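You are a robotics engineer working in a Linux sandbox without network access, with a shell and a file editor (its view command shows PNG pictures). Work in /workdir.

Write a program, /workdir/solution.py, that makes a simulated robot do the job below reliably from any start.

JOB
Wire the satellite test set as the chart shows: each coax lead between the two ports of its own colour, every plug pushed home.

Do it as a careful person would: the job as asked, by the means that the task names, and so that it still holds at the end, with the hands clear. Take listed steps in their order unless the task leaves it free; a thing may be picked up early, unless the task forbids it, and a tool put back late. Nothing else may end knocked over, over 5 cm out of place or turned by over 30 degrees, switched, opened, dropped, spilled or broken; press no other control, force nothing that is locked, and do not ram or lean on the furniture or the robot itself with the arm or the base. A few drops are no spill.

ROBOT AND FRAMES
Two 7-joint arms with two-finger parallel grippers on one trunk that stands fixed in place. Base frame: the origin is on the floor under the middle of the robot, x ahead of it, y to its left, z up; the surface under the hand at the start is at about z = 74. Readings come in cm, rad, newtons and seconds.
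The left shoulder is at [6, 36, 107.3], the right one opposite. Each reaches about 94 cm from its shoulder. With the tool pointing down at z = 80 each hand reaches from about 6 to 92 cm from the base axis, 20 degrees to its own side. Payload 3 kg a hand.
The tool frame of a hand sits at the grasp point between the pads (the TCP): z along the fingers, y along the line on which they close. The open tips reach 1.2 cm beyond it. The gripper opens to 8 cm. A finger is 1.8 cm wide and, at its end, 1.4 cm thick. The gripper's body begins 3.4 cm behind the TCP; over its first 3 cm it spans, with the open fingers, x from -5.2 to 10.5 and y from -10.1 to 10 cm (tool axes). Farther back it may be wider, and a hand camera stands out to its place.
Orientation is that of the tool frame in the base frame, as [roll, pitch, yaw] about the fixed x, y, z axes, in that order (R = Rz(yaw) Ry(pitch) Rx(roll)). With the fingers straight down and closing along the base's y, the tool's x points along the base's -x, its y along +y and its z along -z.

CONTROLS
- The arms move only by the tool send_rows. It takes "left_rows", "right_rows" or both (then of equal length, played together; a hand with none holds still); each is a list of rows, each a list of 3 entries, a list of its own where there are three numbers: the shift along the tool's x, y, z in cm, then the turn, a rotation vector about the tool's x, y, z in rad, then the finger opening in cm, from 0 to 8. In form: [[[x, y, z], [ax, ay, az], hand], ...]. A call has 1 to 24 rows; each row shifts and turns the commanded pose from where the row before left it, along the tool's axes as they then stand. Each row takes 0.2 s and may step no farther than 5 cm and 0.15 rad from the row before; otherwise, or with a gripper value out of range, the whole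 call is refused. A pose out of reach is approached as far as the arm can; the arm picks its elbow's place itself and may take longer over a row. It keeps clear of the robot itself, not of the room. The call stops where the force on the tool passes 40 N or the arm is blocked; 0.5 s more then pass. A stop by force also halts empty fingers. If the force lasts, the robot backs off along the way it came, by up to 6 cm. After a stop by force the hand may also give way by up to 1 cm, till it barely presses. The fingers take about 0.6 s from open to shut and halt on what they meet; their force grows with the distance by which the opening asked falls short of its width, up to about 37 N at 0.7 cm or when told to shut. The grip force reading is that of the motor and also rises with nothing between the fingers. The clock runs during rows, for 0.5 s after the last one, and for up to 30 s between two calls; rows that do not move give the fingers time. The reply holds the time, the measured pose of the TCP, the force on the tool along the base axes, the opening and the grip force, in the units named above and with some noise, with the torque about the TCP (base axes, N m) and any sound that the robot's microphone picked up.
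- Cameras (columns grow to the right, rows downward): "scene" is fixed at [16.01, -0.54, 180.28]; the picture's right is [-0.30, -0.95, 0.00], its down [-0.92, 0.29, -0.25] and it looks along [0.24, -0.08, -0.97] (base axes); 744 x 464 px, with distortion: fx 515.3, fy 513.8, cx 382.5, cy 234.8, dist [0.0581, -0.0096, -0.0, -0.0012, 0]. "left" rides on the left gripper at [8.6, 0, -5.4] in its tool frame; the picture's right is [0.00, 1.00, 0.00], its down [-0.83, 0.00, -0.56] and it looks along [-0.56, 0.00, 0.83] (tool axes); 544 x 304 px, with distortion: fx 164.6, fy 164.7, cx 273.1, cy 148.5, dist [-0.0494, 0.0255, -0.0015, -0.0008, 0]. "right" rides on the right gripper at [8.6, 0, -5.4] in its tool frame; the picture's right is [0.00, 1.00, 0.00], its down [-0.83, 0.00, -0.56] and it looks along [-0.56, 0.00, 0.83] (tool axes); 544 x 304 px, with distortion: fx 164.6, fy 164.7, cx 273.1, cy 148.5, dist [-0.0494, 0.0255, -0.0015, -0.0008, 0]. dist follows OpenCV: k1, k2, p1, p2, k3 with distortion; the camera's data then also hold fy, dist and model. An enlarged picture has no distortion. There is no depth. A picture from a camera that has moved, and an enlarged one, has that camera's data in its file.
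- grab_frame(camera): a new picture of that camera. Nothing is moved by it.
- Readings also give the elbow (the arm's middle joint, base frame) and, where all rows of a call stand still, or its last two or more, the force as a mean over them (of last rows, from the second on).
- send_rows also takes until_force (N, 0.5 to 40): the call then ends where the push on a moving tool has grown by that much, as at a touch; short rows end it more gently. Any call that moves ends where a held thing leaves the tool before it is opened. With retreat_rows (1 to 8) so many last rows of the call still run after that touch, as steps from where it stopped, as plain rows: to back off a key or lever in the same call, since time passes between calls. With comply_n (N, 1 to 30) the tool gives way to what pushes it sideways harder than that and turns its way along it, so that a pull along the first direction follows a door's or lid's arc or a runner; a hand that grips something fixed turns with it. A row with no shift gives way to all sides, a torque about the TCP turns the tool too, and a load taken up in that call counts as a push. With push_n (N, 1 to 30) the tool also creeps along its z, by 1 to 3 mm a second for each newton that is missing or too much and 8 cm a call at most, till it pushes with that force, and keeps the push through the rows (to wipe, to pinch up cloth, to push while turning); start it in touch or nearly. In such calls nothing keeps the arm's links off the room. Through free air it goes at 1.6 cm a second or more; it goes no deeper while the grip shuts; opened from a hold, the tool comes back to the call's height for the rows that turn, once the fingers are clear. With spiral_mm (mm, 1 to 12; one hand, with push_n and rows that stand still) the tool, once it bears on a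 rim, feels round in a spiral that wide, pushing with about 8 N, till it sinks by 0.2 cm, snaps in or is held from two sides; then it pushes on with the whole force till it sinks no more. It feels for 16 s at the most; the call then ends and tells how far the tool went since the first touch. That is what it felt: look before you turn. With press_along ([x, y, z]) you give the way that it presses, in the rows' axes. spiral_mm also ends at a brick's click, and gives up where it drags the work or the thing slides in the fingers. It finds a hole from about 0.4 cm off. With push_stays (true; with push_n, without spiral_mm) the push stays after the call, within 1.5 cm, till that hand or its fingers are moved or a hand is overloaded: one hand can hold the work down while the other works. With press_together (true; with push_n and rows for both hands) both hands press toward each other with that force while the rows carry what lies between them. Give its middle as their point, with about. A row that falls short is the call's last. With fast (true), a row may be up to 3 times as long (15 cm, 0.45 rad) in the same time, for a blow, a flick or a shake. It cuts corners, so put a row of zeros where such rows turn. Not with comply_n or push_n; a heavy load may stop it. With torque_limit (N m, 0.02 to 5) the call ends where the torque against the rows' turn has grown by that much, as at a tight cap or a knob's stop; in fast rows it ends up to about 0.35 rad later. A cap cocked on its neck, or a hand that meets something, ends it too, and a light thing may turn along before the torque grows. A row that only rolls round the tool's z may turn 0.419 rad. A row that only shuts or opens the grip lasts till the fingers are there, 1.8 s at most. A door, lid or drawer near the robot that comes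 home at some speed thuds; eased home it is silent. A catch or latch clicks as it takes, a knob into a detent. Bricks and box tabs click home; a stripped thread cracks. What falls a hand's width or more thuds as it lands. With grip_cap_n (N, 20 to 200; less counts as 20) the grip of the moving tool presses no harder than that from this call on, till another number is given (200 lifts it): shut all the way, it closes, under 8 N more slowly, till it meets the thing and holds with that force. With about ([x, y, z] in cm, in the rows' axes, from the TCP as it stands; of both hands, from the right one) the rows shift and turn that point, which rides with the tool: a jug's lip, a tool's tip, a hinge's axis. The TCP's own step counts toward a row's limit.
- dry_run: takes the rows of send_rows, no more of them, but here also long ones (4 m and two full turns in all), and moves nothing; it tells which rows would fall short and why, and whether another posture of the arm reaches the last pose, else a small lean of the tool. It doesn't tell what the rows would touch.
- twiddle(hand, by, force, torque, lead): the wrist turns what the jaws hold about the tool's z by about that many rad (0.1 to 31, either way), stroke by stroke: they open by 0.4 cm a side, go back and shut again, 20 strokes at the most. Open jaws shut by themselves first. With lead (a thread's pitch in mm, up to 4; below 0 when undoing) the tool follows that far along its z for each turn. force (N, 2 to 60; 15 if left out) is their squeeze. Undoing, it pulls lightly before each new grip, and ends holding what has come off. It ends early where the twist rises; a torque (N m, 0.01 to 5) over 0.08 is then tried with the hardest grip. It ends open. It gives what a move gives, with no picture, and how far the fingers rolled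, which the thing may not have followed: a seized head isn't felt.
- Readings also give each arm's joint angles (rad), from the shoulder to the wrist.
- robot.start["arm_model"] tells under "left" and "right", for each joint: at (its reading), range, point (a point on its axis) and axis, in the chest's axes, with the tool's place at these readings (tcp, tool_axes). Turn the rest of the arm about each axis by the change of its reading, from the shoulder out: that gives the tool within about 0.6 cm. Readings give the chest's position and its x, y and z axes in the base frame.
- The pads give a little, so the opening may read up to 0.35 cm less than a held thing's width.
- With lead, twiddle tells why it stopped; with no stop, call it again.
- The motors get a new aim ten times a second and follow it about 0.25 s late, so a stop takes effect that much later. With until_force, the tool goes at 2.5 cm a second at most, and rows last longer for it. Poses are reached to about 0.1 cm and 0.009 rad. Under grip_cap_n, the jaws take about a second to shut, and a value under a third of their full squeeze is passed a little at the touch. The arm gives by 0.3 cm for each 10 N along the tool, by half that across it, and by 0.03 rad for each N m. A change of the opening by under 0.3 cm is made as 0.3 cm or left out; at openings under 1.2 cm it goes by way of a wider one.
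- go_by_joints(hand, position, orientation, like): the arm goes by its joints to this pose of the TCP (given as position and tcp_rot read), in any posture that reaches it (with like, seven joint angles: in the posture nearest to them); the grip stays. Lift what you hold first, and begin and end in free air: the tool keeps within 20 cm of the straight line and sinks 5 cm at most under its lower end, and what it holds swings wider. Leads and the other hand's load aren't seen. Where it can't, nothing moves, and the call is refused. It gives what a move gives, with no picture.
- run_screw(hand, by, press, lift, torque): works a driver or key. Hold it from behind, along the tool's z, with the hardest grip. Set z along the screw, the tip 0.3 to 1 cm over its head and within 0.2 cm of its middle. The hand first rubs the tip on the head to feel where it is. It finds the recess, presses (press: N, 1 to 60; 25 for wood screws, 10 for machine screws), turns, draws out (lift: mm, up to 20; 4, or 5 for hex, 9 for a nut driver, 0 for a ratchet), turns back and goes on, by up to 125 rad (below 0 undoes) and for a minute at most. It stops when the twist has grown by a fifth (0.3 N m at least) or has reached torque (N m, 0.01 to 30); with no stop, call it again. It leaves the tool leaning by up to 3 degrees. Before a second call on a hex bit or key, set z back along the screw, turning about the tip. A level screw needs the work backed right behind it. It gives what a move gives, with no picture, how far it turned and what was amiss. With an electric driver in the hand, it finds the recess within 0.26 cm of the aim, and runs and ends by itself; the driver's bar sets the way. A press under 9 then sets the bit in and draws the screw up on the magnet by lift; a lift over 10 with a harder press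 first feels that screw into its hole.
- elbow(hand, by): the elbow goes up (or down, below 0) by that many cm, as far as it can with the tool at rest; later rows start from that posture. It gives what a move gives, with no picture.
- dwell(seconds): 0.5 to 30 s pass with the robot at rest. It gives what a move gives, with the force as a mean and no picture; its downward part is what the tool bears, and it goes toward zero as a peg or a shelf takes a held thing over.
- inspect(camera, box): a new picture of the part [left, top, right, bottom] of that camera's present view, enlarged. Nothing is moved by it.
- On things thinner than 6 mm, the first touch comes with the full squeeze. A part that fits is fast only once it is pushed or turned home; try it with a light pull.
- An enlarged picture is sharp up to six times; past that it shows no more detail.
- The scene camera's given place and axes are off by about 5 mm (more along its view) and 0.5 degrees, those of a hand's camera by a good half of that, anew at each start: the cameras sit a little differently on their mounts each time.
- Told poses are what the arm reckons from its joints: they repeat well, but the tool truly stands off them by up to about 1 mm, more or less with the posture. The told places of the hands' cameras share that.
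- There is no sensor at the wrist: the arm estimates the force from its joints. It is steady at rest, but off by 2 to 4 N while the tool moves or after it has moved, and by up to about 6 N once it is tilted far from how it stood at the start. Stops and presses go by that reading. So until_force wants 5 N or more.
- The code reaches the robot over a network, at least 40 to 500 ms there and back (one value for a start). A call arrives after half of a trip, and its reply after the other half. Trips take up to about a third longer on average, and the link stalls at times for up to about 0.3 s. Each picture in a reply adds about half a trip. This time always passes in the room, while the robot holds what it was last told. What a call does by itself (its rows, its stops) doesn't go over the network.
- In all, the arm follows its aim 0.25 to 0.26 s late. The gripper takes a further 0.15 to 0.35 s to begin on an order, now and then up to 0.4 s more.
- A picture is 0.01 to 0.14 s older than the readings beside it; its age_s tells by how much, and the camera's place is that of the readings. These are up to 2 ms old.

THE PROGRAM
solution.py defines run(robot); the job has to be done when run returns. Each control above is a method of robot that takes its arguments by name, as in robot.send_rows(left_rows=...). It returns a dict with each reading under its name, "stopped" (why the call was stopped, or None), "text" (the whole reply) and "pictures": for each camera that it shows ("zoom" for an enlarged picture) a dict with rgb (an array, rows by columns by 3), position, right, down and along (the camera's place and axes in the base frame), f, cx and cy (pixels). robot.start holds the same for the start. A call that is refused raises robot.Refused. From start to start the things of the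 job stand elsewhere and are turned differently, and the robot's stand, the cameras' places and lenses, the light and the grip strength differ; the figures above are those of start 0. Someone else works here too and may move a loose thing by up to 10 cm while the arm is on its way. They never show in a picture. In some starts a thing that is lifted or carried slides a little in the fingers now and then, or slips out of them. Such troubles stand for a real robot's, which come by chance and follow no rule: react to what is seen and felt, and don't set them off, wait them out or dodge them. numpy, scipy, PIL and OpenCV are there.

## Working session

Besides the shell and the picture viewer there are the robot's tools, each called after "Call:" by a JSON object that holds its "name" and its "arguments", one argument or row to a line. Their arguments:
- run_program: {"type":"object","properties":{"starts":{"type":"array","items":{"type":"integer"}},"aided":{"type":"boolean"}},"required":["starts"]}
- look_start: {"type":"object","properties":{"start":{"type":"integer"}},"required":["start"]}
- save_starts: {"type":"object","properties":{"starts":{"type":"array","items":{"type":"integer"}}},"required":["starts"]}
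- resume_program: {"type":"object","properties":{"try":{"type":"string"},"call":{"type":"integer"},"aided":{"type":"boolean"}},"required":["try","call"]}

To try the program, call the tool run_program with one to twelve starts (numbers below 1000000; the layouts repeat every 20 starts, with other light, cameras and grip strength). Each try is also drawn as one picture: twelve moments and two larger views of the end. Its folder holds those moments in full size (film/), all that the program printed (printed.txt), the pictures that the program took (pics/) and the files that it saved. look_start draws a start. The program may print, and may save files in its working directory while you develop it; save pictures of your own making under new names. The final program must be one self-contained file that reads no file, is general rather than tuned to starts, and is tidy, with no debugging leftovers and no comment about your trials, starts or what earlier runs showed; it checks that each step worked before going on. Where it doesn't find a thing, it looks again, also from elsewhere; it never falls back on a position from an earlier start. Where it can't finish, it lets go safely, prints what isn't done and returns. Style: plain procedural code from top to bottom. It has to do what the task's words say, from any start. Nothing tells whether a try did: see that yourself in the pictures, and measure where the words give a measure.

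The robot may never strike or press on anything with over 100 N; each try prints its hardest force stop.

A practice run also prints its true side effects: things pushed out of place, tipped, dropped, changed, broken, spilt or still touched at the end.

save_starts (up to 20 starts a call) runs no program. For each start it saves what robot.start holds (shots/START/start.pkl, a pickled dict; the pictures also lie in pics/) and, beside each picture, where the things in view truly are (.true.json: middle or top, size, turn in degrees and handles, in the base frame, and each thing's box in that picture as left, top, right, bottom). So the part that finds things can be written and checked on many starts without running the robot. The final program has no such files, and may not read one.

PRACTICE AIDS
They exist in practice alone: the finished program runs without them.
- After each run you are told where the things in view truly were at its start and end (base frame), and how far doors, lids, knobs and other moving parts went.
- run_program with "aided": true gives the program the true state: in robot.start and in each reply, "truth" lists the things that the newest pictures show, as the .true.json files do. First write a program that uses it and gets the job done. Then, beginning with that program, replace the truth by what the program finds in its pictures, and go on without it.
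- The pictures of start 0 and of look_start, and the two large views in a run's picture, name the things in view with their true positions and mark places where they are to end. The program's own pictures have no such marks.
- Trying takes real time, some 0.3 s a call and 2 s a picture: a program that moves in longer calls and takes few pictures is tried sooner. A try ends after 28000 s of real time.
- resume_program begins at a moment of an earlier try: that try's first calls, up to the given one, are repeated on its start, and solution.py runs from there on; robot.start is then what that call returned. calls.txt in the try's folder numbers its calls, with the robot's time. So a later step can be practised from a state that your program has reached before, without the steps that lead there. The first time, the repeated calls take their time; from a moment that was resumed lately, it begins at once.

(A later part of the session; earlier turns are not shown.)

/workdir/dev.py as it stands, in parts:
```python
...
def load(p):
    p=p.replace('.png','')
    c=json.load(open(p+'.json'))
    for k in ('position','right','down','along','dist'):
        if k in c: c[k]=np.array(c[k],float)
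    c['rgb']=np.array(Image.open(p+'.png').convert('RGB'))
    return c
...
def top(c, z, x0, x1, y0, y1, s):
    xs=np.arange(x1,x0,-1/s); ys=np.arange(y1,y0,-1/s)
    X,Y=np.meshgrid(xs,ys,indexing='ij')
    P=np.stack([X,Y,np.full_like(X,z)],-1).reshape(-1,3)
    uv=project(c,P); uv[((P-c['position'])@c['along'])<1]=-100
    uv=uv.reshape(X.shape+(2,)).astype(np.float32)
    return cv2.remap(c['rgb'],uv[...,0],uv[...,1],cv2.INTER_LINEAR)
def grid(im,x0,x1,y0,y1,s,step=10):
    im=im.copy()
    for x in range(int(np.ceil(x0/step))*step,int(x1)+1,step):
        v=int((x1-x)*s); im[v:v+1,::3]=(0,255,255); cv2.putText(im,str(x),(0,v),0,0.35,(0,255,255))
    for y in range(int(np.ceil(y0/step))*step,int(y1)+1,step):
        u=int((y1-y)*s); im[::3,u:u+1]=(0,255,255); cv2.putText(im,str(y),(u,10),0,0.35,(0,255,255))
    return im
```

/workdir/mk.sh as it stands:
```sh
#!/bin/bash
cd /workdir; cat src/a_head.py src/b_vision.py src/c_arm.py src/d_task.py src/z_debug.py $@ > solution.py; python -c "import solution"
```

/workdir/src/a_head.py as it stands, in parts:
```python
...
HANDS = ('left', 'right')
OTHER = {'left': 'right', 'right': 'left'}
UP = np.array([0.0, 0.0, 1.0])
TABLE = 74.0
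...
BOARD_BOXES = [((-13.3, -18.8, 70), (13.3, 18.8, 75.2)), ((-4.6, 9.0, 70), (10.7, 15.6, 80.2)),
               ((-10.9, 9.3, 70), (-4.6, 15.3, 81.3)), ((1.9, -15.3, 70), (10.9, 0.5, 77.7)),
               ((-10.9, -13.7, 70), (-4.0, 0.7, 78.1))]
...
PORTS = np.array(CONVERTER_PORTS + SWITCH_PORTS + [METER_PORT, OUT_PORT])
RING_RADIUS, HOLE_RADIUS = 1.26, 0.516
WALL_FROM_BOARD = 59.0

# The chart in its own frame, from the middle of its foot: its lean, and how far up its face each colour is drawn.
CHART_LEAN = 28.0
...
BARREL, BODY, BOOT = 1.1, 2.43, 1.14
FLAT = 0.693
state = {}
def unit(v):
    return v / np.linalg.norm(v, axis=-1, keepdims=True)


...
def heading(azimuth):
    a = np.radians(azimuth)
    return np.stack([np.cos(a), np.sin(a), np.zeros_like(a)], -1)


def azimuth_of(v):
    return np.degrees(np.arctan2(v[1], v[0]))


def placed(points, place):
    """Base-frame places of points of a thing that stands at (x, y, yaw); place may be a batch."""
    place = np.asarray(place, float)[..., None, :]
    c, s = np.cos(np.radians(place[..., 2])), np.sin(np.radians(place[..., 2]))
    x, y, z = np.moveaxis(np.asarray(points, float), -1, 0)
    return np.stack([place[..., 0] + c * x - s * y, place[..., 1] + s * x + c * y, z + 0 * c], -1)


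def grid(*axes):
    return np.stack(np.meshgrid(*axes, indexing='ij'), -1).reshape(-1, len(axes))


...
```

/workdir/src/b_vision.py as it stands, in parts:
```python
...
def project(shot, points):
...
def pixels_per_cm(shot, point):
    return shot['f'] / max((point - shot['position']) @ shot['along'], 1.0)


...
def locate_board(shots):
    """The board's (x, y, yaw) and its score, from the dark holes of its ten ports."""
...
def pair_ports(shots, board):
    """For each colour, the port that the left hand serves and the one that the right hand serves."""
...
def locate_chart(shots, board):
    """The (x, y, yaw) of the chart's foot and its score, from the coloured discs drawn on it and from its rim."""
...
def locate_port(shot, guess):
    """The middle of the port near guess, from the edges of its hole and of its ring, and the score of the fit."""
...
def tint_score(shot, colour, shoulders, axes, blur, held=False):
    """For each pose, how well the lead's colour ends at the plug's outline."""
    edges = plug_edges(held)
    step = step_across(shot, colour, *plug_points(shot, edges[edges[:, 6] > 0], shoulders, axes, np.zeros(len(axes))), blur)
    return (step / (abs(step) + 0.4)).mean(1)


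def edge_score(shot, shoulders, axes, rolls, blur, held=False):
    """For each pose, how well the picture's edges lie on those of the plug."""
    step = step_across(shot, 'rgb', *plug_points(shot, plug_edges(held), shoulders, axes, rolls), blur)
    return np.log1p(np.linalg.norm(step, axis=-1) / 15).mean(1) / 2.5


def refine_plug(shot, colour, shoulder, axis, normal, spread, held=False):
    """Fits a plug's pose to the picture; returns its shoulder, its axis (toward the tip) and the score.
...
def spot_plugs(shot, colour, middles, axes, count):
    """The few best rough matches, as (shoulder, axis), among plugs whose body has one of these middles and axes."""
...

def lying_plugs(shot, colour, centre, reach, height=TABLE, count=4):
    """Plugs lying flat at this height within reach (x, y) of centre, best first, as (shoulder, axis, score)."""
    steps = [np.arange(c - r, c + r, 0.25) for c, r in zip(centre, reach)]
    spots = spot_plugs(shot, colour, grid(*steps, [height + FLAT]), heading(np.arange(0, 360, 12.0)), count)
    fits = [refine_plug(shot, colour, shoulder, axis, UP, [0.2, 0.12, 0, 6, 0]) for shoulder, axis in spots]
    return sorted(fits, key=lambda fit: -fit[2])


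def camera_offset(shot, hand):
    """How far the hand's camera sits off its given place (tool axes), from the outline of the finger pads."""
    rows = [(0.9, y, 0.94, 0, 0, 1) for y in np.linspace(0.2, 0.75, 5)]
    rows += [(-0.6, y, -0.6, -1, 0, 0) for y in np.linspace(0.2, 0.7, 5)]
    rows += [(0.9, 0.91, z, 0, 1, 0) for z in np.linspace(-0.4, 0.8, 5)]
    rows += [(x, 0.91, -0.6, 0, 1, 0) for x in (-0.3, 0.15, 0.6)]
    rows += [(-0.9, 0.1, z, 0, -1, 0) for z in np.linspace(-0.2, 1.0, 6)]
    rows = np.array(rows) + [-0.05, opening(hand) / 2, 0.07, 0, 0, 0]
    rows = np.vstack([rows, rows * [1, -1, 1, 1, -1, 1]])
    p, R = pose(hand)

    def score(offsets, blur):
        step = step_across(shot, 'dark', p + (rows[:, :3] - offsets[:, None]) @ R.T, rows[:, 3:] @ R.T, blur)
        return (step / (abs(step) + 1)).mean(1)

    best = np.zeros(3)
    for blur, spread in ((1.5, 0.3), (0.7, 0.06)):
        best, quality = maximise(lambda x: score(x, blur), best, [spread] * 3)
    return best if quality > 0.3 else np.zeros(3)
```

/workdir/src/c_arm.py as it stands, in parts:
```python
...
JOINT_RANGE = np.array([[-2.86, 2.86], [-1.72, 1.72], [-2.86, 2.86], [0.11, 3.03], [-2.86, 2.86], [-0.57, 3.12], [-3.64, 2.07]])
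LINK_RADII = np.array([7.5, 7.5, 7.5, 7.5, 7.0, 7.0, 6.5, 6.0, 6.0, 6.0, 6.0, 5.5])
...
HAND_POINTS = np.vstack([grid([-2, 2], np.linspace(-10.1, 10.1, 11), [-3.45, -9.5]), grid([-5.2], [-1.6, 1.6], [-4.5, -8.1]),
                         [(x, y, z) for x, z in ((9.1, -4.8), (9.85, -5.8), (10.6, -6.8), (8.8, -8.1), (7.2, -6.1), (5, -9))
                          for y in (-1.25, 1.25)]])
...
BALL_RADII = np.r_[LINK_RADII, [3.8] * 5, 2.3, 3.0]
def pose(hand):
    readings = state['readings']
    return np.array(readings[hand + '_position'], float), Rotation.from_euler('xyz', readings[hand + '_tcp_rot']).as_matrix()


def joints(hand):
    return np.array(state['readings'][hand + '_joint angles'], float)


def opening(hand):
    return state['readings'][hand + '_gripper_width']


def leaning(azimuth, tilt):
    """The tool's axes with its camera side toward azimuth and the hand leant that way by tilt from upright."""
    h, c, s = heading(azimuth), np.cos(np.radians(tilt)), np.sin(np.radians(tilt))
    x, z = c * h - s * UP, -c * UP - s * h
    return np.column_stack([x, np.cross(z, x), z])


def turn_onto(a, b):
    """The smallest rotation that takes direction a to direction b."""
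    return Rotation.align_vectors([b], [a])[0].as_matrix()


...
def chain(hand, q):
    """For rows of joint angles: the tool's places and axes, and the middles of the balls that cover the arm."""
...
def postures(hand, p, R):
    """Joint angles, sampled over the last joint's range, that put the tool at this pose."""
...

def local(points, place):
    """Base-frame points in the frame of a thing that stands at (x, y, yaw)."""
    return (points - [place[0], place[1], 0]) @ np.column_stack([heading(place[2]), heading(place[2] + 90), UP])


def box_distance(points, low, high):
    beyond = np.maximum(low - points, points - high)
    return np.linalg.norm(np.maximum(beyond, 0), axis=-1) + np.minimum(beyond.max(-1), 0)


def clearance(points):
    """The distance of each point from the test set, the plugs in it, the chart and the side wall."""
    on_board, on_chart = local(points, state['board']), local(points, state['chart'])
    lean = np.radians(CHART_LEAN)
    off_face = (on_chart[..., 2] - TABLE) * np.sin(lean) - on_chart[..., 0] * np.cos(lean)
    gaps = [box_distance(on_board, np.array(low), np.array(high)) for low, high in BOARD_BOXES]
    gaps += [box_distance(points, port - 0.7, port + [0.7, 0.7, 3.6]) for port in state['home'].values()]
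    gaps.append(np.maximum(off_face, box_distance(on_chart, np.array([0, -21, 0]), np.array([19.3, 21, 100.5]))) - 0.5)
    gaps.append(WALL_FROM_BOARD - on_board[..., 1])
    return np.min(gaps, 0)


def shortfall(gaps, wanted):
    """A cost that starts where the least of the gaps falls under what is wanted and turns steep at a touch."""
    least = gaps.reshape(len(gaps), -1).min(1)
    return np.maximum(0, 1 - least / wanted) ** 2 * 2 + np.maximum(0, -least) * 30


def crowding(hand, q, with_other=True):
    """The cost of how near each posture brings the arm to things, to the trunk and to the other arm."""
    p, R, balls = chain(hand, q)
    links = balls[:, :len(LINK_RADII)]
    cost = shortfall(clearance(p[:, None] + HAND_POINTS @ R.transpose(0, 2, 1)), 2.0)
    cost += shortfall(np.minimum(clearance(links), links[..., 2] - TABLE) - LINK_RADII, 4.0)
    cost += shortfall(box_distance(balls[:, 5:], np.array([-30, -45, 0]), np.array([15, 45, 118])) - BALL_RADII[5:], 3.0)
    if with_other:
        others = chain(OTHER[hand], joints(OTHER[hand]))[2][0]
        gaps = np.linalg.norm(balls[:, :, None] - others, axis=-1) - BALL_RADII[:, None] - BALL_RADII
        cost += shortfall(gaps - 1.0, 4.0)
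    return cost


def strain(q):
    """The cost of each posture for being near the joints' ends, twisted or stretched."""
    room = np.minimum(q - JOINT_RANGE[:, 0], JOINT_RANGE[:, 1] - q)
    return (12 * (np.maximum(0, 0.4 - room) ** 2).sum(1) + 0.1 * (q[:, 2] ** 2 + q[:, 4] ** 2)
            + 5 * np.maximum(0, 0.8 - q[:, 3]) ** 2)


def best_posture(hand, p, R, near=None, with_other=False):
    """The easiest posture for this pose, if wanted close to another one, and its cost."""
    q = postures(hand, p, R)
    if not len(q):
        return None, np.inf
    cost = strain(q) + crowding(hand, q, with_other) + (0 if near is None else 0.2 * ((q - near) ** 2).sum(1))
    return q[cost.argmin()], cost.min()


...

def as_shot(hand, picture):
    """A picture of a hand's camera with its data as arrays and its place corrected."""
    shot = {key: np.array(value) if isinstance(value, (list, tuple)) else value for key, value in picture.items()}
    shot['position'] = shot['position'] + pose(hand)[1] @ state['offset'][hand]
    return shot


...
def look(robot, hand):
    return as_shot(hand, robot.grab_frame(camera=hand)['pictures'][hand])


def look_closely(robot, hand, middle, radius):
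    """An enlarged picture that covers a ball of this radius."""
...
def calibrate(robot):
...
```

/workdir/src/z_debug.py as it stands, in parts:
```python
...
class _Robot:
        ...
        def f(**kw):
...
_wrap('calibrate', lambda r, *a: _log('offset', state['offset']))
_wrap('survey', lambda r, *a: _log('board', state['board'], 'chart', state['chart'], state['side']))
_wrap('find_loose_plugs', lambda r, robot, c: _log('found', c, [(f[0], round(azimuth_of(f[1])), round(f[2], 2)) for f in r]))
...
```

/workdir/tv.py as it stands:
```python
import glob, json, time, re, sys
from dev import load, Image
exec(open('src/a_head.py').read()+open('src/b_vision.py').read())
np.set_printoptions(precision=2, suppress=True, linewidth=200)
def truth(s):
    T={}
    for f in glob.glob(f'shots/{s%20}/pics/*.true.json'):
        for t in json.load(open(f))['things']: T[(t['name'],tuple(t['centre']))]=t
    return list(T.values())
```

View /workdir/v/a.png

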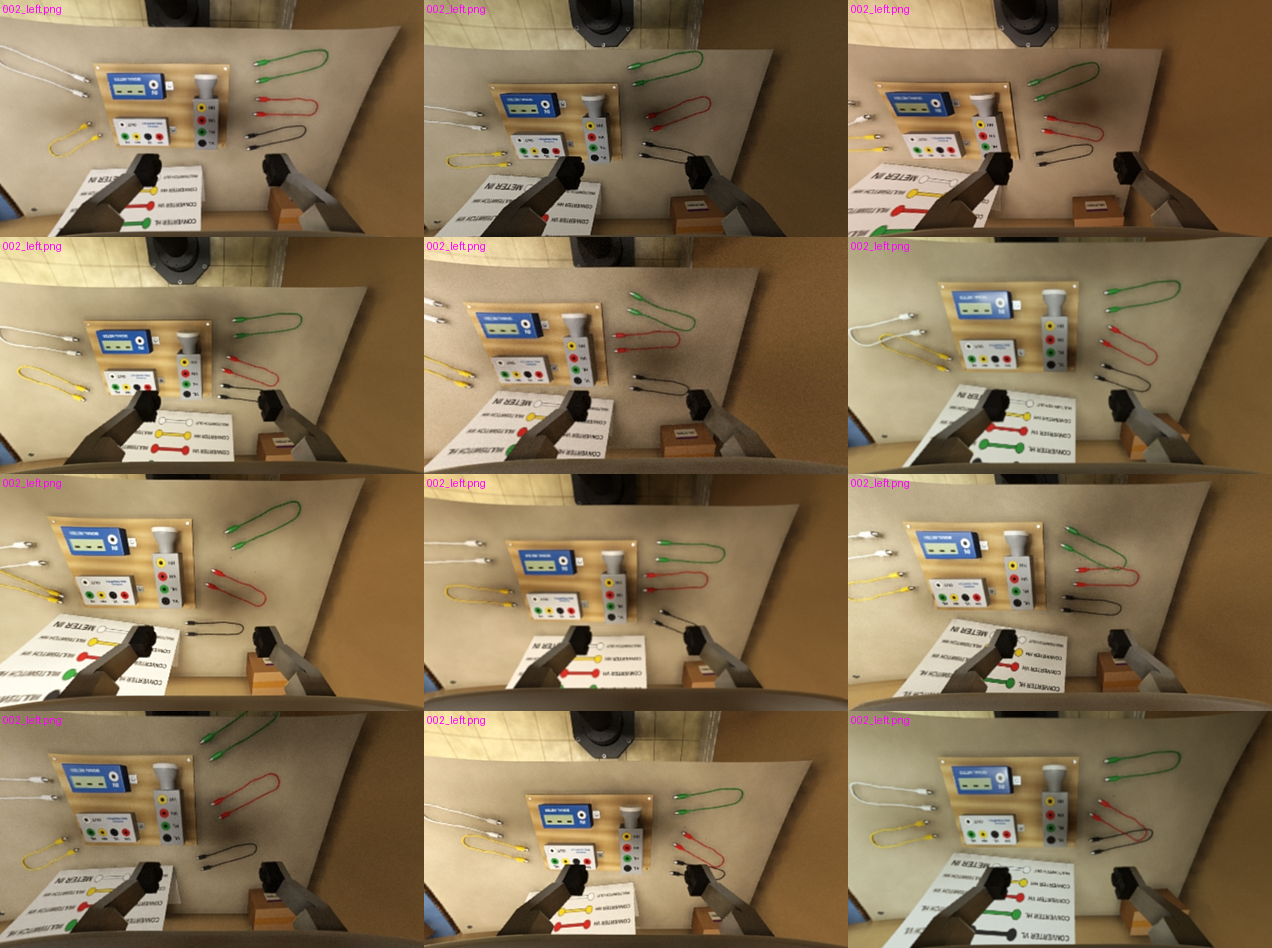

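```bash
cd /workdir && cat > t10.py <<'E'
exec(open('tv.py').read())
import dev
ims=[]
for s in (4,17,14):
    sh=[load(f'runs/010_start{s}/pics/{n}') for n in ('002_left','004_right')]
    b,q=locate_board(sh); print(s,b)
    L=dev.top(sh[0],74,b[0]-35,b[0]+65,b[1]-0,b[1]+65,4); R=dev.top(sh[1],74,b[0]-35,b[0]+65,b[1]-75,b[1],4)
    ims.append(dev.grid(np.hstack([L,R]),-35,65,-75,65,4))
Image.fromarray(np.hstack(ims[:2])).save('v/a.png')
E
python t10.py
```

```text
4 [ 56.64 -10.15   0.29]
17 [46.51 -0.23 -0.25]
14 [47.02  0.14 -0.31]
```

View /workdir/v/a.png

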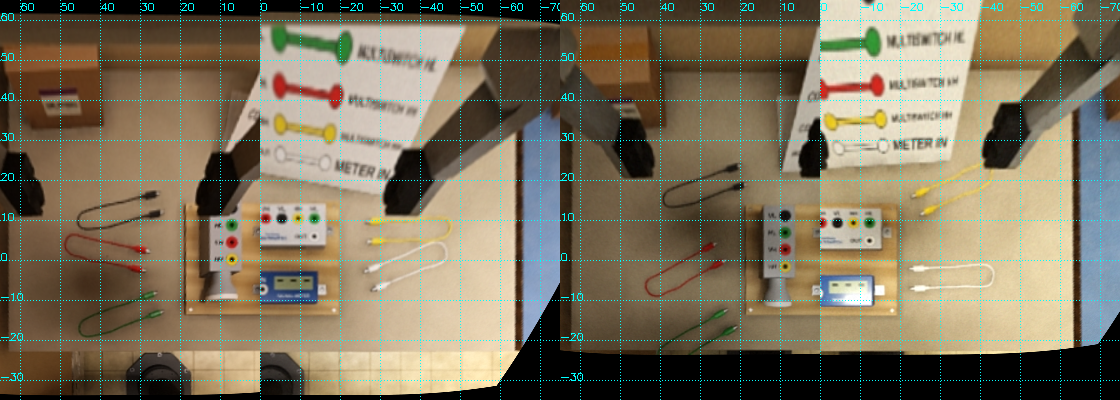

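```bash
cd /workdir && cp -r src src_v1 && python - <<'E'
import re
a=open('src/a_head.py').read()
a=a.replace("""WALL_FROM_BOARD = 59.0
""","""
# The bench in the board's frame: the corners of its top, and the boxes that the walls and the far corner take up.
BENCH = np.array([(-22.5, -64.0), (48.0, 59.0)])
ROOM_BOXES = [((-200, 59, 0), (200, 200, 300)), ((48, -200, 0), (200, 200, 300)), ((33, 37, 0), (60, 60, 88))]
""")
a=a.replace('''def grid(*axes):''','''def local(points, place):
    """Base-frame points in the frame of a thing that stands at (x, y, yaw)."""
    return (points - [place[0], place[1], 0]) @ np.column_stack([heading(place[2]), heading(place[2] + 90), UP])


def on_board(x, y, z):
    return placed([(x, y, z)], state['board'])[0]


def box_distance(points, low, high):
    beyond = np.maximum(np.array(low) - points, points - np.array(high))
    return np.linalg.norm(np.maximum(beyond, 0), axis=-1) + np.minimum(beyond.max(-1), 0)


def clearance(points):
    """The distance of each point from the test set, the plugs in it, the chart and the walls."""
    by_board, by_chart = local(points, state['board']), local(points, state['chart'])
    lean = np.radians(CHART_LEAN)
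    off_face = (by_chart[..., 2] - TABLE) * np.sin(lean) - by_chart[..., 0] * np.cos(lean)
    gaps = [box_distance(by_board, *box) for box in BOARD_BOXES + ROOM_BOXES]
    gaps += [box_distance(points, port - 0.7, port + [0.7, 0.7, BODY + BOOT]) for port in state['home'].values()]
    gaps.append(np.maximum(off_face, box_distance(by_chart, (0, -21, 0), (19.3, 21, 100.5))) - 0.5)
    return np.min(gaps, 0)


def grid(*axes):''')
open('src/a_head.py','w').write(a)

b=open('src/b_vision.py').read()
i=b.index('def lying_plugs'); j=b.index('def camera_offset')
b=b[:i]+'''def resting_places(shot, centre, reach, raised):
    """Where, within reach of centre, the picture could show a lying plug: on the table, or raised on the test set."""
    spots = grid(*[np.arange(c - reach, c + reach + 0.1) for c in centre[:2]], [0])
    flat = local(spots, state['board'])[:, :2]
    tops = np.max([np.where(box_distance(flat, low[:2], high[:2]) < 0, high[2], TABLE) for low, high in BOARD_BOXES], 0)
    spots[:, 2] = tops + FLAT
    sight = spots + np.array([1, 2, 4, 7, 10, 14, 18])[:, None, None] * unit(shot['position'] - spots)
    keep = ((tops > TABLE) == raised) & (box_distance(flat, *BENCH) < -0.5) & (clearance(sight).min(0) > -0.3)
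    keep &= np.linalg.norm(flat[:, None] - PORTS[:, :2], axis=-1).min(1) > RING_RADIUS
    return (spots[keep, None] + grid(*[np.linspace(-0.375, 0.375, 4)] * 2, [0])).reshape(-1, 3)


def lying_plugs(shot, colour, places, count):
    """The plugs that lie with their middles at some of these places, best first, as (shoulder, axis, score)."""
    spots = spot_plugs(shot, colour, places, heading(np.arange(0, 360, 12.0)), count) if len(places) else []
    fits = [refine_plug(shot, colour, shoulder, axis, UP, [0.2, 0.12, 0, 6, 0]) for shoulder, axis in spots]
    return sorted(fits, key=lambda fit: -fit[2])


'''+b[j:]
open('src/b_vision.py','w').write(b)

c=open('src/c_arm.py').read()
i=c.index('def local('); j=c.index('def shortfall')
c=c[:i]+c[j:]
i=c.index('def crowding'); j=c.index('def strain')
c=c[:i]+'''def crowding(hand, q, other=None):
    """The cost of how near each posture brings the arm to things, to the trunk and to the other arm in its posture."""
    p, R, balls = chain(hand, q)
    links = balls[:, :len(LINK_RADII)]
    cost = shortfall(clearance(p[:, None] + HAND_POINTS @ R.transpose(0, 2, 1)), 2.0)
    cost += shortfall(np.minimum(clearance(links), links[..., 2] - TABLE) - LINK_RADII, 4.0)
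    cost += shortfall(box_distance(balls[:, 5:], (-30, -45, 0), (15, 45, 118)) - BALL_RADII[5:], 3.0)
    if other is not None:
        gaps = np.linalg.norm(balls[:, :, None] - chain(OTHER[hand], other)[2][0], axis=-1)
        cost += shortfall(gaps - BALL_RADII[:, None] - BALL_RADII - 1.0, 4.0)
    return cost


'''+c[j:]
i=c.index('def best_posture'); j=c.index('def as_shot')
c=c[:i]+'''def easy_postures(hand, p, R, near, other, count):
    """The easiest few postures for this pose, if wanted close to another one, and their costs."""
    q = postures(hand, p, R)
    cost = strain(q) + (0 if near is None else 0.2 * ((q - near) ** 2).sum(1))
    order = np.argsort(cost)[:150:3]
    q, cost = q[order], cost[order] + (crowding(hand, q[order], other) if len(q) else 0)
    order = np.argsort(cost)[:count]
    return q[order], cost[order]


def best_posture(hand, p, R, near=None, other=None):
    q, cost = easy_postures(hand, p, R, near, other, 1)
    return (q[0], cost[0]) if len(q) else (None, np.inf)


def tether(hand):
    """Where the other end of the lead in this hand is fast, if it is."""
    if not state['grip'][hand]:
        return None
    return pose(OTHER[hand])[0] if state['grip'][OTHER[hand]] else state['home'].get((state['lead'], OTHER[hand]))


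def way_risk(hand, starts, ends):
    """The cost of the worst place on each straight way between postures."""
    way = (starts + np.linspace(0.1, 1, 10)[:, None, None] * (ends - starts)).reshape(-1, 7)
    places = chain(hand, way)[0]
    risk = crowding(hand, way, joints(OTHER[hand])) + shortfall(np.minimum(clearance(places), places[:, 2] - TABLE), 4.0)
    if tether(hand) is not None:
        risk += shortfall(LEAD_SPAN - np.linalg.norm(places - tether(hand), axis=1), 2.0)
    return risk.reshape(10, -1).max(0)


def plan_way(hand, p, R, near):
    """Postures that lead to this pose: just the last one, or one more where the straight way is not clear."""
    start = joints(hand)
    ends, cost = easy_postures(hand, p, R, near, joints(OTHER[hand]), 12)
    if not len(ends):
        raise Setback(f'the {hand} hand cannot reach {p.round(1)}')
    cost += 0.05 * ((ends - start) ** 2).sum(1)
    risk = way_risk(hand, start, ends)
    i = (cost + risk).argmin()
    way, least = [ends[i]], risk[i]
    if least > 2:
        scatter = state['chance'].standard_normal((150, 7)) * np.linspace(0.1, 0.6, 150)[:, None]
        vias = np.clip((start + ends[i]) / 2 + scatter, JOINT_RANGE[:, 0] + 0.2, JOINT_RANGE[:, 1] - 0.2)
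        risk = np.maximum(way_risk(hand, start, vias), way_risk(hand, vias, ends[i])) + 0.5 + (scatter ** 2).sum(1)
        if risk.min() < least:
            way, least = [vias[risk.argmin()], ends[i]], risk.min()
    if least > 30:
        raise Setback(f'the {hand} hand has no clear way to {p.round(1)}')
    return way


# ---------------------------------------------------------------- moving and looking

class Setback(Exception):
    """A step did not work out; the job goes on from what the hands then hold."""


class BadGrip(Setback):
    def __init__(self, hand):
        super().__init__(f'the plug in the {hand} hand could not be pushed home')
        self.hand = hand


def take_readings(reply):
    state['readings'].update(reply)
    if 'pop' in str(reply.get('heard')):
        state['pops'] += 1
    return reply


def move_hands(robot, goals, step=4.5, **limits):
    """Moves the tools together along straight lines to their goals, given for each hand as (place, axes)."""
    ways = {}
    for hand, (p, R) in goals.items():
        p0, R0 = pose(hand)
        ways[hand] = (p - p0) @ R0, Rotation.from_matrix(R0.T @ R).as_rotvec()
    count = int(np.ceil(max(max(np.linalg.norm(shift) / step, np.linalg.norm(turn) / 0.14, 1) for shift, turn in ways.values())))
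    for first in range(0, count, 24):
        rows = {hand + '_rows': [[(shift @ Rotation.from_rotvec(turn * i / count).as_matrix() / count).tolist(),
                                  (turn / count).tolist(), state['width'][hand]] for i in range(first, min(first + 24, count))]
                for hand, (shift, turn) in ways.items()}
        reply = take_readings(robot.send_rows(**rows, **limits))
        if reply['stopped']:
            break
    return reply


def move(robot, hand, p=None, R=None, width=None, step=4.5, **limits):
    """Moves one tool along a straight line; what is not given stays as it is."""
    if width is not None:
        state['width'][hand] = float(width)
    return move_hands(robot, {hand: (pose(hand)[0] if p is None else p, pose(hand)[1] if R is None else R)}, step, **limits)


def reach(robot, hand, p, R=None, width=None, step=4.5):
    """A straight move through free air that has to arrive."""
    reply = move(robot, hand, p, R, width, step)
    if np.linalg.norm(pose(hand)[0] - p) > 0.6:
        raise Setback(f"the {hand} hand was held up ({reply['stopped']})")


def swing(robot, hand, q, splits=2):
    """Goes straight to a posture by the joints, in shorter legs if the robot refuses the whole way."""
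    p, R, _ = chain(hand, q)
    try:
        reply = take_readings(robot.go_by_joints(hand=hand, position=p[0].tolist(), like=q.tolist(),
                                                 orientation=Rotation.from_matrix(R[0]).as_euler('xyz').tolist()))
    except robot.Refused as refusal:
        if not splits:
            raise Setback(f'the {hand} arm did not move ({refusal})')
        swing(robot, hand, (joints(hand) + q) / 2, splits - 1)
        return swing(robot, hand, q, splits - 1)
    if np.linalg.norm(pose(hand)[0] - p[0]) > 1.0:
        raise Setback(f"the {hand} arm was held up ({reply['stopped']})")


def travel(robot, hand, p, R, near=None):
    """Takes the tool to a pose by its joints, in a posture that is easy there and has a clear way."""
    for q in plan_way(hand, p, R, near):
        swing(robot, hand, q)


'''+c[j:]
open('src/c_arm.py','w').write(c)
E
cat > src/d_task.py <<'E'
# ---------------------------------------------------------------- the steps of the job

LEAD_SPAN = 32.0        # the two ends of a lead are kept within this distance
HANG_HEIGHT = 129.0     # of the hand that holds a hanging lead
HANG_DROP = 32.0        # from that hand down to the free plug
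PICK_TILT, TAKE_TILT = -50.0, 45.0
HOVER = 6.0             # of a plug's shoulder over its port while both are measured
SIDE = {'left': 1, 'right': -1}
EASY_LEAN = {'left': 120.0, 'right': 225.0}
LEANS = {'left': np.arange(70, 201, 5.0), 'right': np.arange(160, 291, 5.0)}


def nominal_grip(angle, behind, beside):
    """A held plug in tool axes: its shoulder and axis, for a tool that leans by angle when the plug points down."""
    R = leaning(0.0, angle)
    return np.array([-beside, 0, -behind]) @ R, -UP @ R


PICK_GRIP = nominal_grip(90 + PICK_TILT, 2.0, 0.85)
TAKE_GRIP = nominal_grip(TAKE_TILT, 2.0, 0.8)


def grip_angle(grip):
    return np.degrees(np.arctan2(grip[1][0], grip[1][2]))


def over_port(port, grip, lean, height):
    """The tool's pose that holds the plug upright with its shoulder this high over the port."""
    R = leaning(lean, grip_angle(grip))
    R = turn_onto(R @ grip[1], -UP) @ R
    return port + height * UP - R @ grip[0], R


def plan_insertion(hand, port, grip):
    """The side to which the hand best leans at this port, the arm's posture there and the cost."""
    plans = []
    for lean in LEANS[hand]:
        p, R = over_port(port, grip, lean, 0)
        if clearance(p + HAND_POINTS @ R.T).min() > 0:
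            q, cost = best_posture(hand, p, R)
            plans.append((lean, q, cost + ((lean - EASY_LEAN[hand]) / 40) ** 2))
    return min(plans, key=lambda plan: plan[2], default=(EASY_LEAN[hand], None, np.inf))


def holds_plug(hand):
    return 1.1 < opening(hand) < 1.6


def holds_lead(hand):
    return state['grip'][hand] is not None and 0.15 < opening(hand) < 1.6


def check_grips():
    for hand in HANDS:
        if state['grip'][hand] and not holds_lead(hand):
            raise Setback(f'the lead slipped out of the {hand} hand')


def park_place(hand, shift=(0, 0)):
    return on_board(-7 + shift[0], SIDE[hand] * (27 + shift[1]), 106)


def park(robot, hand, shift=(0, 0)):
    """Takes the hand to where it is out of the way and sees its side of the table."""
    if np.linalg.norm(pose(hand)[0] - park_place(hand, shift)) > 1.5:
        travel(robot, hand, park_place(hand, shift), leaning(180.0, -5))


def survey(robot):
    """Finds the board and the chart; returns the ports of each colour."""
    for x, left_y, right_y in ((46, 22, -20), (40, 36, -4), (55, 8, -32)):
        for hand, y in (('right', right_y), ('left', left_y))[::1 if right_y < -10 else -1]:
            travel(robot, hand, np.array([x, y, 106.0]), leaning(180.0, -5))
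        shots = [look(robot, hand) for hand in HANDS]
        board, quality = locate_board(shots)
        if quality > 0.25:
            state['board'], state['chart'] = board, locate_chart(shots, board)[0]
            return pair_ports(shots, board)
    raise Setback('the test set was not found')


def distinct(fits, least, apart):
    """Those of the fits, given best first, that score well enough and do not lie on a better one."""
    kept = []
    for fit in fits:
        if fit[2] > least and all(np.linalg.norm(fit[0] - k[0] - BODY / 2 * (fit[1] - k[1])) > apart for k in kept):
            kept.append(fit)
    return kept


def find_loose_plugs(robot, colour):
    """Looks for the lead's plugs on the table and then on the test set, from one place after another."""
    for shift in ((0, 0), (8, -9), (-5, 8)):
        for hand in HANDS:
            park(robot, hand, shift)
        for raised in (False, True):
            hints = []
            for hand in HANDS:
                middle, reach = (on_board(0, 0, TABLE), 19) if raised else (on_board(6, SIDE[hand] * 29, TABLE), 30)
                shot = look_closely(robot, hand, middle, 14) if raised else look(robot, hand)
                hints += [(*fit, hand) for fit in lying_plugs(shot, colour, resting_places(shot, middle, reach, raised), 3)]
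            for shoulder, _, _, hand in distinct(sorted(hints, key=lambda hint: -hint[2]), 0.25, 6.0)[:3]:
                close = look_closely(robot, hand, shoulder, 7.0)
                plugs = distinct(lying_plugs(close, colour, resting_places(close, shoulder, 7, raised), 3), 0.42, 1.2)
                if plugs:
                    return plugs
    raise Setback('no plug of it was found')


def pick_pose(shoulder, axis, tilt, turn):
    """The tool's pose at a lying plug, with the hand leant by tilt and turned off the plug's line by turn."""
    R = leaning(azimuth_of(axis) + turn, tilt)
    if tilt == PICK_TILT:
        return shoulder - 1.5 * axis + 1.5 * heading(azimuth_of(axis) + turn) - R @ PICK_GRIP[0], R
    lowest = 0.9 * abs(R[2, 0]) + 1.2 * abs(R[2, 2])
    return shoulder - BODY / 2 * axis + (lowest + 0.1 - FLAT) * UP, R


def plan_pick(plugs):
    """Which plug to pick, with which hand and how. Only a pick at PICK_TILT holds it so that it can be plugged in."""
    ways = [(PICK_TILT, turn, 0) for turn in (0, -12, 12, -24, 24)]
    ways += [(tilt, flip + turn, 8) for tilt in (-20, 0) for flip in (0, 180) for turn in (0, -24, 24)]
    options = []
    for shoulder, axis, quality in plugs:
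        neighbour = min([np.linalg.norm(np.cross(other[0] - shoulder, axis)) for other in plugs
                         if 0 < np.linalg.norm(other[0] - shoulder) < 6], default=9)
        failed = [way for place, way in state['failed picks'] if np.linalg.norm(place - shoulder) < 1.2]
        for tilt, turn, cost in ways:
            skew = abs((turn + 90) % 180 - 90)
            width = np.clip(neighbour - 1.6, 2.0, 2.8) + skew / 30
            cost += skew / 30 + 2 * len(failed) + 5 * failed.count(tilt) - 3 * quality
            cost += 5 * max(0, width / 2 + 2.2 + skew / 40 - neighbour)
            p, R = pick_pose(shoulder, axis, tilt, turn)
            least = cost + shortfall(clearance(p + HAND_POINTS @ R.T)[None], 2.0)[0]
            options += [(least, cost, hand, shoulder, axis, tilt, turn, width) for hand in HANDS]
    best_cost, best = 30, None
    for least, cost, hand, shoulder, axis, tilt, turn, width in sorted(options, key=lambda option: option[0]):
        if least < best_cost:
            q, effort = best_posture(hand, *pick_pose(shoulder, axis, tilt, turn), other=joints(OTHER[hand]))
            if cost + effort < best_cost:
                best_cost, best = cost + effort, (hand, shoulder, axis, tilt, turn, width, q)
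    if best is None:
        raise Setback('its plugs lie where no hand can get at them')
    return best


def pick(robot, colour):
    """Picks one of the lead's plugs up from where it lies."""
    hand, shoulder, axis, tilt, turn, width, q = plan_pick(find_loose_plugs(robot, colour))
    state['failed picks'].append((shoulder, tilt))
    p, R = pick_pose(shoulder, axis, tilt, turn)
    travel(robot, hand, p + 7 * UP, R, q)
    middle = shoulder - BODY / 2 * axis
    close = look_closely(robot, hand, middle, 4.0)
    steps = np.arange(-1.5, 1.6, 0.25)
    fits = [fit for fit in lying_plugs(close, colour, middle + grid(steps, steps, [0]), 2) if fit[1] @ axis > 0.9]
    if not fits or fits[0][2] < 0.35:
        raise Setback('the plug is no longer where it was seen')
    shoulder, axis, _ = fits[0]
    p, R = pick_pose(shoulder, axis, tilt, turn)
    reach(robot, hand, p + 2 * UP, R, width)
    move(robot, hand, p, R, step=0.5, until_force=9)
    if pose(hand)[0][2] - p[2] > 0.6:
        raise Setback('the fingers came down on something')
    move(robot, hand, width=0)
    if not holds_plug(hand):
        raise Setback('the fingers missed the plug')
    axis = heading(azimuth_of(axis) + turn - 180 * round(turn / 180))
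    state['grip'][hand] = PICK_GRIP if tilt == PICK_TILT else (BODY / 2 * axis @ R, axis @ R)
    state['failed picks'].pop()
    move(robot, hand, p + 14 * UP, R)
    check_grips()


def hang_pose(spot, lean):
    """The holding hand's pose that lets the free plug hang at this spot."""
    return spot + HANG_DROP * UP + 4 * heading(lean), leaning(lean, 90 + PICK_TILT)


def plan_hang(holder):
    """Where the lead is to hang, over the bare table beside the test set, and each hand's lean and posture there."""
    taker = OTHER[holder]
    options = []
    for x, y in grid([-6, 0], [25, 30]):
        spot = on_board(x, SIDE[holder] * y, HANG_HEIGHT - HANG_DROP)
        takes = [(lean, *best_posture(taker, *over_port(spot, TAKE_GRIP, lean, 0)))
                 for lean in EASY_LEAN[taker] + np.array([-10, 5, 20]) * SIDE[holder]]
        take = min(takes, key=lambda plan: plan[2])
        for turn in (0, 20, 40):
            lean = EASY_LEAN[holder] + turn * SIDE[holder]
            q, cost = best_posture(holder, *hang_pose(spot, lean), other=take[1])
            options.append((cost + take[2] + turn / 30 - y / 5, spot, {holder: (lean, q), taker: take[:2]}))
    return min(options, key=lambda option: option[0])[1:]


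def hanging_plug(robot, hand, colour, guess, radius):
    """The shoulder, axis and score of the plug that hangs near guess."""
    shot = look_closely(robot, hand, guess + 1.2 * UP, radius + 2.5)
    view = unit(guess - shot['position'])
    toward = unit(view * [1, 1, 0])
    across = np.cross(toward, UP)
    steps = np.arange(-radius, radius + 0.1, 0.2)
    rays = guess + 1.2 * UP + grid(steps, steps) @ [across, np.cross(across, view)] - shot['position']
    axes = unit(-UP + grid(np.arange(-0.6, 0.61, 0.15)) * across)
    fits = []
    for scale in 1 + np.linspace(-1, 1, 3) * radius / 2 / np.linalg.norm(guess - shot['position']):
        for shoulder, axis in spot_plugs(shot, colour, shot['position'] + scale * rays, axes, 2):
            fits.append(refine_plug(shot, colour, shoulder, axis, toward, [0.3, 0.15, radius / 5, 5, 6]))
    return max(fits, key=lambda fit: fit[2])


def wait(robot, seconds):
    take_readings(robot.dwell(seconds=seconds))
    check_grips()


def take_hanging_plug(robot, holder, colour):
    """Lifts the lead till it hangs free, and takes its lower plug with the other hand."""
    taker = OTHER[holder]
    spot, plans = plan_hang(holder)
    p, R = pose(holder)
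    if p[2] < HANG_HEIGHT - 10:
        travel(robot, holder, (0.7 * p + 0.3 * spot) * [1, 1, 0] + (HANG_HEIGHT - 6) * UP, R)
        check_grips()
    travel(robot, holder, *hang_pose(spot, plans[holder][0]), plans[holder][1])
    check_grips()
    lean, q = plans[taker]
    p, R = over_port(spot, TAKE_GRIP, lean, 0)
    move(robot, taker, width=6)
    travel(robot, taker, p + 11 * heading(lean) + 3 * UP, R, q)
    for radius in (6.0, 11.0):
        wait(robot, 5)
        shoulder, axis, quality = hanging_plug(robot, taker, colour, spot, radius)
        if quality > 0.45:
            break
    else:
        raise Setback('the hanging plug was not seen')
    for _ in range(8):
        p, R = over_port(shoulder, TAKE_GRIP, lean, 0)
        if np.linalg.norm(p + 5 * heading(lean) - pose(taker)[0]) > 2:
            reach(robot, taker, p + 5 * heading(lean), R)
        else:
            wait(robot, 2)
        check_grips()
        before = shoulder
        shoulder, axis, quality = hanging_plug(robot, taker, colour, before, 3.0)
        if quality < 0.35:
            raise Setback('the hanging plug was not seen again')
        if np.linalg.norm(shoulder - before) < 0.4:
            break
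    reach(robot, taker, *over_port(shoulder - 1.6 * (axis + UP), TAKE_GRIP, lean, 0), 4, step=1.0)
    move(robot, taker, width=0)
    if not holds_plug(taker):
        raise Setback('the fingers missed the hanging plug')
    state['grip'][taker] = TAKE_GRIP


def carry_to_ports(robot, ports):
    """Carries the lead in both hands to over its ports, so that the right hand can go down to its port."""
    places = {'right': ports['right'], 'left': ports['right'] + 16 * unit((ports['left'] - ports['right']) * [1, 1, 0])}
    leans = {hand: plan_insertion(hand, ports[hand], TAKE_GRIP)[0] for hand in HANDS}
    move_hands(robot, {hand: over_port(places[hand], TAKE_GRIP, leans[hand], 21) for hand in HANDS}, step=3.0)
    check_grips()


def fit_held_plug(shot, colour, shoulder, axis, closing):
    """The pose of a plug that has been seen or taken at this pose between fingers that close along closing."""
    normal = np.cross(axis, closing)
    tries = grid(np.arange(-1.5, 1.6, 0.1), np.arange(-0.9, 1, 0.3), np.radians(np.arange(-24, 25, 8.0)), [0, 22.5])
    axes = np.cos(tries[:, 2:3]) * axis + np.sin(tries[:, 2:3]) * normal
    shoulders = shoulder + tries[:, :2] @ [axis, normal] + 1.6 * (axes - axis)
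    scores = edge_score(shot, shoulders, axes, tries[:, 3], 3.0, True) + 0.4 * tint_score(shot, colour, shoulders, axes, 3.0, True)
    i = (scores - 0.2 * tries[:, 2] ** 2).argmax()
    return refine_plug(shot, colour, shoulders[i], axes[i], normal, [0.1, 0.06, 0.3, 1.5, 7], True)


def measure_grip(robot, hand, colour):
    """Fits the held plug in the hand's own picture; returns its shoulder and axis in tool axes."""
    if not holds_plug(hand) or not 15 < grip_angle(state['grip'][hand]) < 65:
        raise BadGrip(hand)
    p, R = pose(hand)
    shoulder, axis = p + R @ state['grip'][hand][0], R @ state['grip'][hand][1]
    shot = look_closely(robot, hand, shoulder - 1.35 * axis, 2.9)
    shoulder, axis, quality = fit_held_plug(shot, colour, shoulder, axis, R[:, 1])
    if quality < 0.25:
        raise BadGrip(hand)
    state['grip'][hand] = (shoulder - p) @ R, axis @ R
    return state['grip'][hand]


def shoulder_of(hand):
    p, R = pose(hand)
    return p + R @ state['grip'][hand][0]


def push_home(robot, hand, port, lean):
    """Lowers the plug onto the port and pushes; tells how that went: 'home', 'missed' or 'stuck'."""
    grip = state['grip'][hand]
    move(robot, hand, *over_port(port, grip, lean, BARREL + 0.4))
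    check_grips()
    reply = move(robot, hand, *over_port(port, grip, lean, -1.2), step=0.2, until_force=26)
    if 'snap' in str(reply.get('heard')):
        return 'home'
    return 'missed' if shoulder_of(hand)[2] - port[2] > BARREL - 0.3 else 'stuck'


def insert(robot, hand, colour, port):
    """Measures the plug and its port, and pushes the plug home."""
    for misses in ([(0, 0), (0.18, 0), (-0.18, 0)], [(0, 0), (0, 0.15), (0, -0.15)], [(0, 0), (0.36, 0), (-0.36, 0)]):
        lean, q, cost = plan_insertion(hand, port, state['grip'][hand])
        if cost > 20:
            raise BadGrip(hand)
        travel(robot, hand, *over_port(port, state['grip'][hand], lean, HOVER), q)
        check_grips()
        found, quality = locate_port(look_closely(robot, hand, port, 2.0), port)
        if quality < 0.2:
            raise Setback('its port is hidden')
        before = state['grip'][hand]
        if abs(grip_angle(measure_grip(robot, hand, colour)) - grip_angle(before)) > 6:
            continue
        ways = heading(np.array([lean, lean + 90]))
        for miss in misses:
            result = push_home(robot, hand, found + (state['aim'][hand] + miss) @ ways, lean)
            if result != 'missed':
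                break
        if result == 'home':
            state['aim'][hand] += 0.4 * (ways @ (shoulder_of(hand) - found) - state['aim'][hand])
            state['home'][colour, hand] = np.r_[shoulder_of(hand)[:2], found[2]]
            return
        move(robot, hand, pose(hand)[0] + 4 * UP)
        check_grips()
    raise BadGrip(hand)


def let_go(robot, hand):
    """Opens the fingers and draws the hand back and up."""
    move(robot, hand, width=max(2.4, opening(hand)))
    state['grip'][hand] = None
    p, R = pose(hand)
    move(robot, hand, p - 3.5 * R[:, 2], step=1.5)
    move(robot, hand, p - 6 * R[:, 2] + np.clip(100 - p[2], 0, 12) * UP)


def unplug(robot, hand, colour):
    """Takes a plug out of its port again, so that the lead's other end can be lifted by it."""
    port = state['home'].pop((colour, hand))
    lean, q, _ = plan_insertion(hand, port, PICK_GRIP)
    p, R = over_port(port, PICK_GRIP, lean, 0)
    state['home'][colour, hand] = port
    travel(robot, hand, p - 6 * R[:, 2] + 8 * UP, R, q)
    reach(robot, hand, p - 3.5 * R[:, 2], R, 2.5)
    move(robot, hand, p, R, step=0.5, until_force=10)
    move(robot, hand, width=0)
    if not holds_plug(hand):
        raise Setback('the fingers missed the plug that was to come out again')
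    del state['home'][colour, hand]
    state['grip'][hand] = PICK_GRIP
    move(robot, hand, p + 3 * UP, R, step=0.4)
    move(robot, hand, p + 14 * UP, R)
    check_grips()


def carry_on(robot, colour, ports):
    """Wires one lead, from whatever state it is in."""
    grips, home = state['grip'], [hand for hand in HANDS if (colour, hand) in state['home']]
    if len(home) == 1 and not any(grips.values()):
        unplug(robot, home.pop(), colour)
    if not home:
        if not any(grips.values()):
            pick(robot, colour)
        if not all(grips.values()):
            take_hanging_plug(robot, 'left' if grips['left'] else 'right', colour)
        carry_to_ports(robot, ports)
        for hand in HANDS:
            measure_grip(robot, hand, colour)
    for hand in ('right', 'left'):
        if grips[hand]:
            insert(robot, hand, colour, ports[hand])
            let_go(robot, hand)
            park(robot, hand)


def regroup(robot, setback):
    """After a setback: lets go of what is lost or badly held, and takes the empty hands out of the way."""
    empty = [hand for hand in HANDS if not holds_lead(hand)]
    if isinstance(setback, BadGrip):
        if not empty:
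            move_hands(robot, {hand: (pose(hand)[0] + (118 - pose(hand)[0][2]) * UP, pose(hand)[1]) for hand in HANDS})
        empty.append(setback.hand)
    for hand in empty:
        state['grip'][hand] = None
        if np.linalg.norm(pose(hand)[0] - park_place(hand)) > 1.5:
            let_go(robot, hand)
    for hand in empty:
        park(robot, hand)


def wire(robot, colour, ports):
    """Wires one lead; returns None, or why it could not be done."""
    state['lead'], trouble = colour, None
    for _ in range(8):
        try:
            if trouble:
                regroup(robot, trouble)
            return carry_on(robot, colour, ports)
        except Setback as setback:
            trouble = setback
    return trouble


def run(robot):
    state.clear()
    state.update({'readings': dict(robot.start), 'offset': {}, 'mount': {}, 'home': {}, 'failed picks': [], 'pops': 0,
                  'grip': dict.fromkeys(HANDS), 'width': dict.fromkeys(HANDS, 8.0), 'chance': np.random.default_rng(1),
                  'aim': {hand: np.array([0.17, 0.0]) for hand in HANDS},
                  'board': np.array([150.0, 50, 0]), 'chart': np.array([300.0, 0, 0])})
    calibrate(robot)
    pairs = survey(robot)
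    for colour, ports in pairs.items():
        trouble = wire(robot, colour, ports)
        if trouble:
            print(f'The {colour} lead is not wired: {trouble}.')
            return
E
sed -i "s/, state\['side'\]))/))/; s/_wrap('pick', .*/_wrap('pick', lambda r, robot, c: _log('picked', c, [(h, opening(h)) for h in HANDS if state['grip'][h]]))/" src/z_debug.py && ./mk.sh
cat > t11.py <<'E'
exec(open('tv.py').read())
state.update(home={})
for s in (1,2,3,4,5,7,9,10,12,14,17,18):
    sh=[load(f'runs/010_start{s}/pics/{n}') for n in ('002_left','004_right')]
    b,q=locate_board(sh); c,qc=locate_chart(sh,b); state.update(board=b,chart=c)
    T=truth(s); out=''; t=time.time()
    for col in ('red','black','yellow','green','white'):
        F=[]
        for h in (0,1): F+=lying_plugs(sh[h],col,resting_places(sh[h],on_board(6,(1-2*h)*29,74),30,False),3)
        F.sort(key=lambda f:-f[2])
        tp=np.array([t['centre'] for t in T if t['name']==col+' coax plug'])
        out+=' '+col[0]+':'+','.join(f"{np.linalg.norm(tp-(p-1.235*a),axis=1).min():.0f}/{q*100:.0f}" for p,a,q in F[:4])
    print(s,b.round(1),c.round(1),out,round(time.time()-t,1))
E
python t11.py
```

```text
1 [51.8  9.7  0. ] [74.8 -1.3  2.8]  r:1/55,1/55,1/52,82/31 b:1/60,1/58,37/37,86/36 y:0/49,0/49,1/35,62/28 g:1/58,1/57,1/55,85/18 w:0/60,0/57,48/46,67/42 18.4
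2 [46.8  9.7 -0.3] [65.1  7.1 -5.3]  r:0/51,0/49,0/48,76/32 b:0/55,0/53,0/51,83/38 y:0/50,0/49,0/47,60/22 g:0/53,0/53,0/50,56/38 w:0/63,0/62,36/46,68/42 12.6
3 [57.  -0.6  0.1] [ 80.8 -11.7  -8. ]  r:0/49,0/46,0/45,77/32 b:0/60,0/59,29/43,71/42 y:1/49,1/49,1/39,58/23 g:0/57,0/55,0/53,53/35 w:0/59,1/56,1/48,83/36 12.8
4 [ 56.6 -10.1   0.3] [ 76.3 -20.3 -11.1]  r:0/55,0/54,0/51,69/32 b:0/58,1/57,0/56,63/43 y:1/47,1/39,2/36,61/33 g:1/52,0/50,1/49,67/40 w:1/55,1/54,47/45,13/36 12.8
5 [56.8  4.8 -0.1] [77.7 10.8 -4.4]  r:1/55,1/54,0/35,70/33 b:1/63,1/63,28/44,72/41 y:0/48,0/46,1/41,62/27 g:1/55,0/50,1/38,54/36 w:0/60,0/59,1/51,65/44 11.7
7 [51.8 -5.2  0.1] [70.2 -6.1 -4.7]  r:0/50,0/50,1/33,61/32 b:0/55,0/55,67/40,87/39 y:0/48,0/46,1/37,62/31 g:0/53,0/53,0/50,55/33 w:0/56,0/55,40/46,42/46 16.4
9 [46.8  9.8 -0.2] [68.4  8.5 -8.4]  r:0/53,0/52,0/50,37/20 b:0/56,0/55,0/53,81/42 y:0/50,0/47,1/38,58/23 g:0/55,0/54,0/52,59/36 w:0/60,0/57,10/44,67/42 14.8
10 [46.7 -0.5  0. ] [65.6 -8.1 -8.6]  r:1/57,1/56,1/53,72/36 b:1/61,1/58,0/48,63/38 y:0/51,0/50,0/48,61/30 g:1/56,1/56,1/55,59/39 w:0/57,0/57,41/49,75/43 13.8
12 [51.7  5.2 -0.2] [71.6  6.2  0.9]  r:0/48,0/48,0/45,75/30 b:1/54,1/53,31/38,28/35 y:0/44,0/43,1/35,56/34 g:0/54,0/53,0/52,55/33 w:0/56,0/53,69/42,1/42 14.3
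14 [47.   0.1 -0.3] [68.   5.5 -9.9]  r:0/55,0/51,0/48,77/32 b:0/51,0/49,70/40,73/40 y:0/49,0/47,0/37,65/31 g:1/54,1/54,1/39,55/34 w:0/56,0/55,42/53,41/51 12.6
17 [46.5 -0.2 -0.2] [ 69.5 -11.5   3.5]  r:1/51,1/49,1/49,39/23 b:1/53,1/52,62/42,63/37 y:1/52,1/50,1/48,61/23 g:0/53,1/53,0/51,49/38 w:1/60,1/60,33/44,39/40 16.0
18 [56.8 10.  -0.3] [79.   1.9  7.9]  r:0/57,0/55,1/42,84/34 b:0/59,0/58,82/42,82/37 y:0/49,0/45,1/40,59/29 g:0/58,0/56,0/56,62/38 w:0/62,0/57,65/52,65/51 12.0
```

```bash
cd /workdir && cat > t12.py <<'E'
exec(open('tv.py').read())
import pickle
state.update(home={})
D=[]
for s in (1,2,3,4,5,7,9,10,12,14,17,18):
    sh=[load(f'runs/010_start{s}/pics/{n}') for n in ('002_left','004_right')]
    b,q=locate_board(sh); c,qc=locate_chart(sh,b); state.update(board=b,chart=c)
    T=truth(s)
    for f in sorted(glob.glob(f'runs/010_start{s}/pics/*.png')):
        if '000_' in f: continue
        shot=load(f)
        if shot['position'][2]>170: continue
        d=shot['along']; ctr=shot['position']+d*(74-shot['position'][2])/d[2]
        for col in ('red','black','yellow','green','white'):
            tp=np.array([t['centre'] for t in T if t['name']==col+' coax plug'])
            for raised in (False,True):
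                pl=resting_places(shot,ctr,30,raised)
                if len(pl):
                    u=project(shot,pl); pl=pl[(u>0).all(1)&(u<[544,304]).all(1)]
                for p,a,q in lying_plugs(shot,col,pl,3):
                    D.append((s,f,col,raised,p,a,q,np.linalg.norm(tp-(p-1.235*a),axis=1).min(),pixels_per_cm(shot,p)))
pickle.dump(D,open('fits.pkl','wb')); print(len(D))
E
time python t12.py
```

```text
Still running in the background as job /tmp/bash_jobs.1000/ed0f6a3599dd (pid 3217).
```

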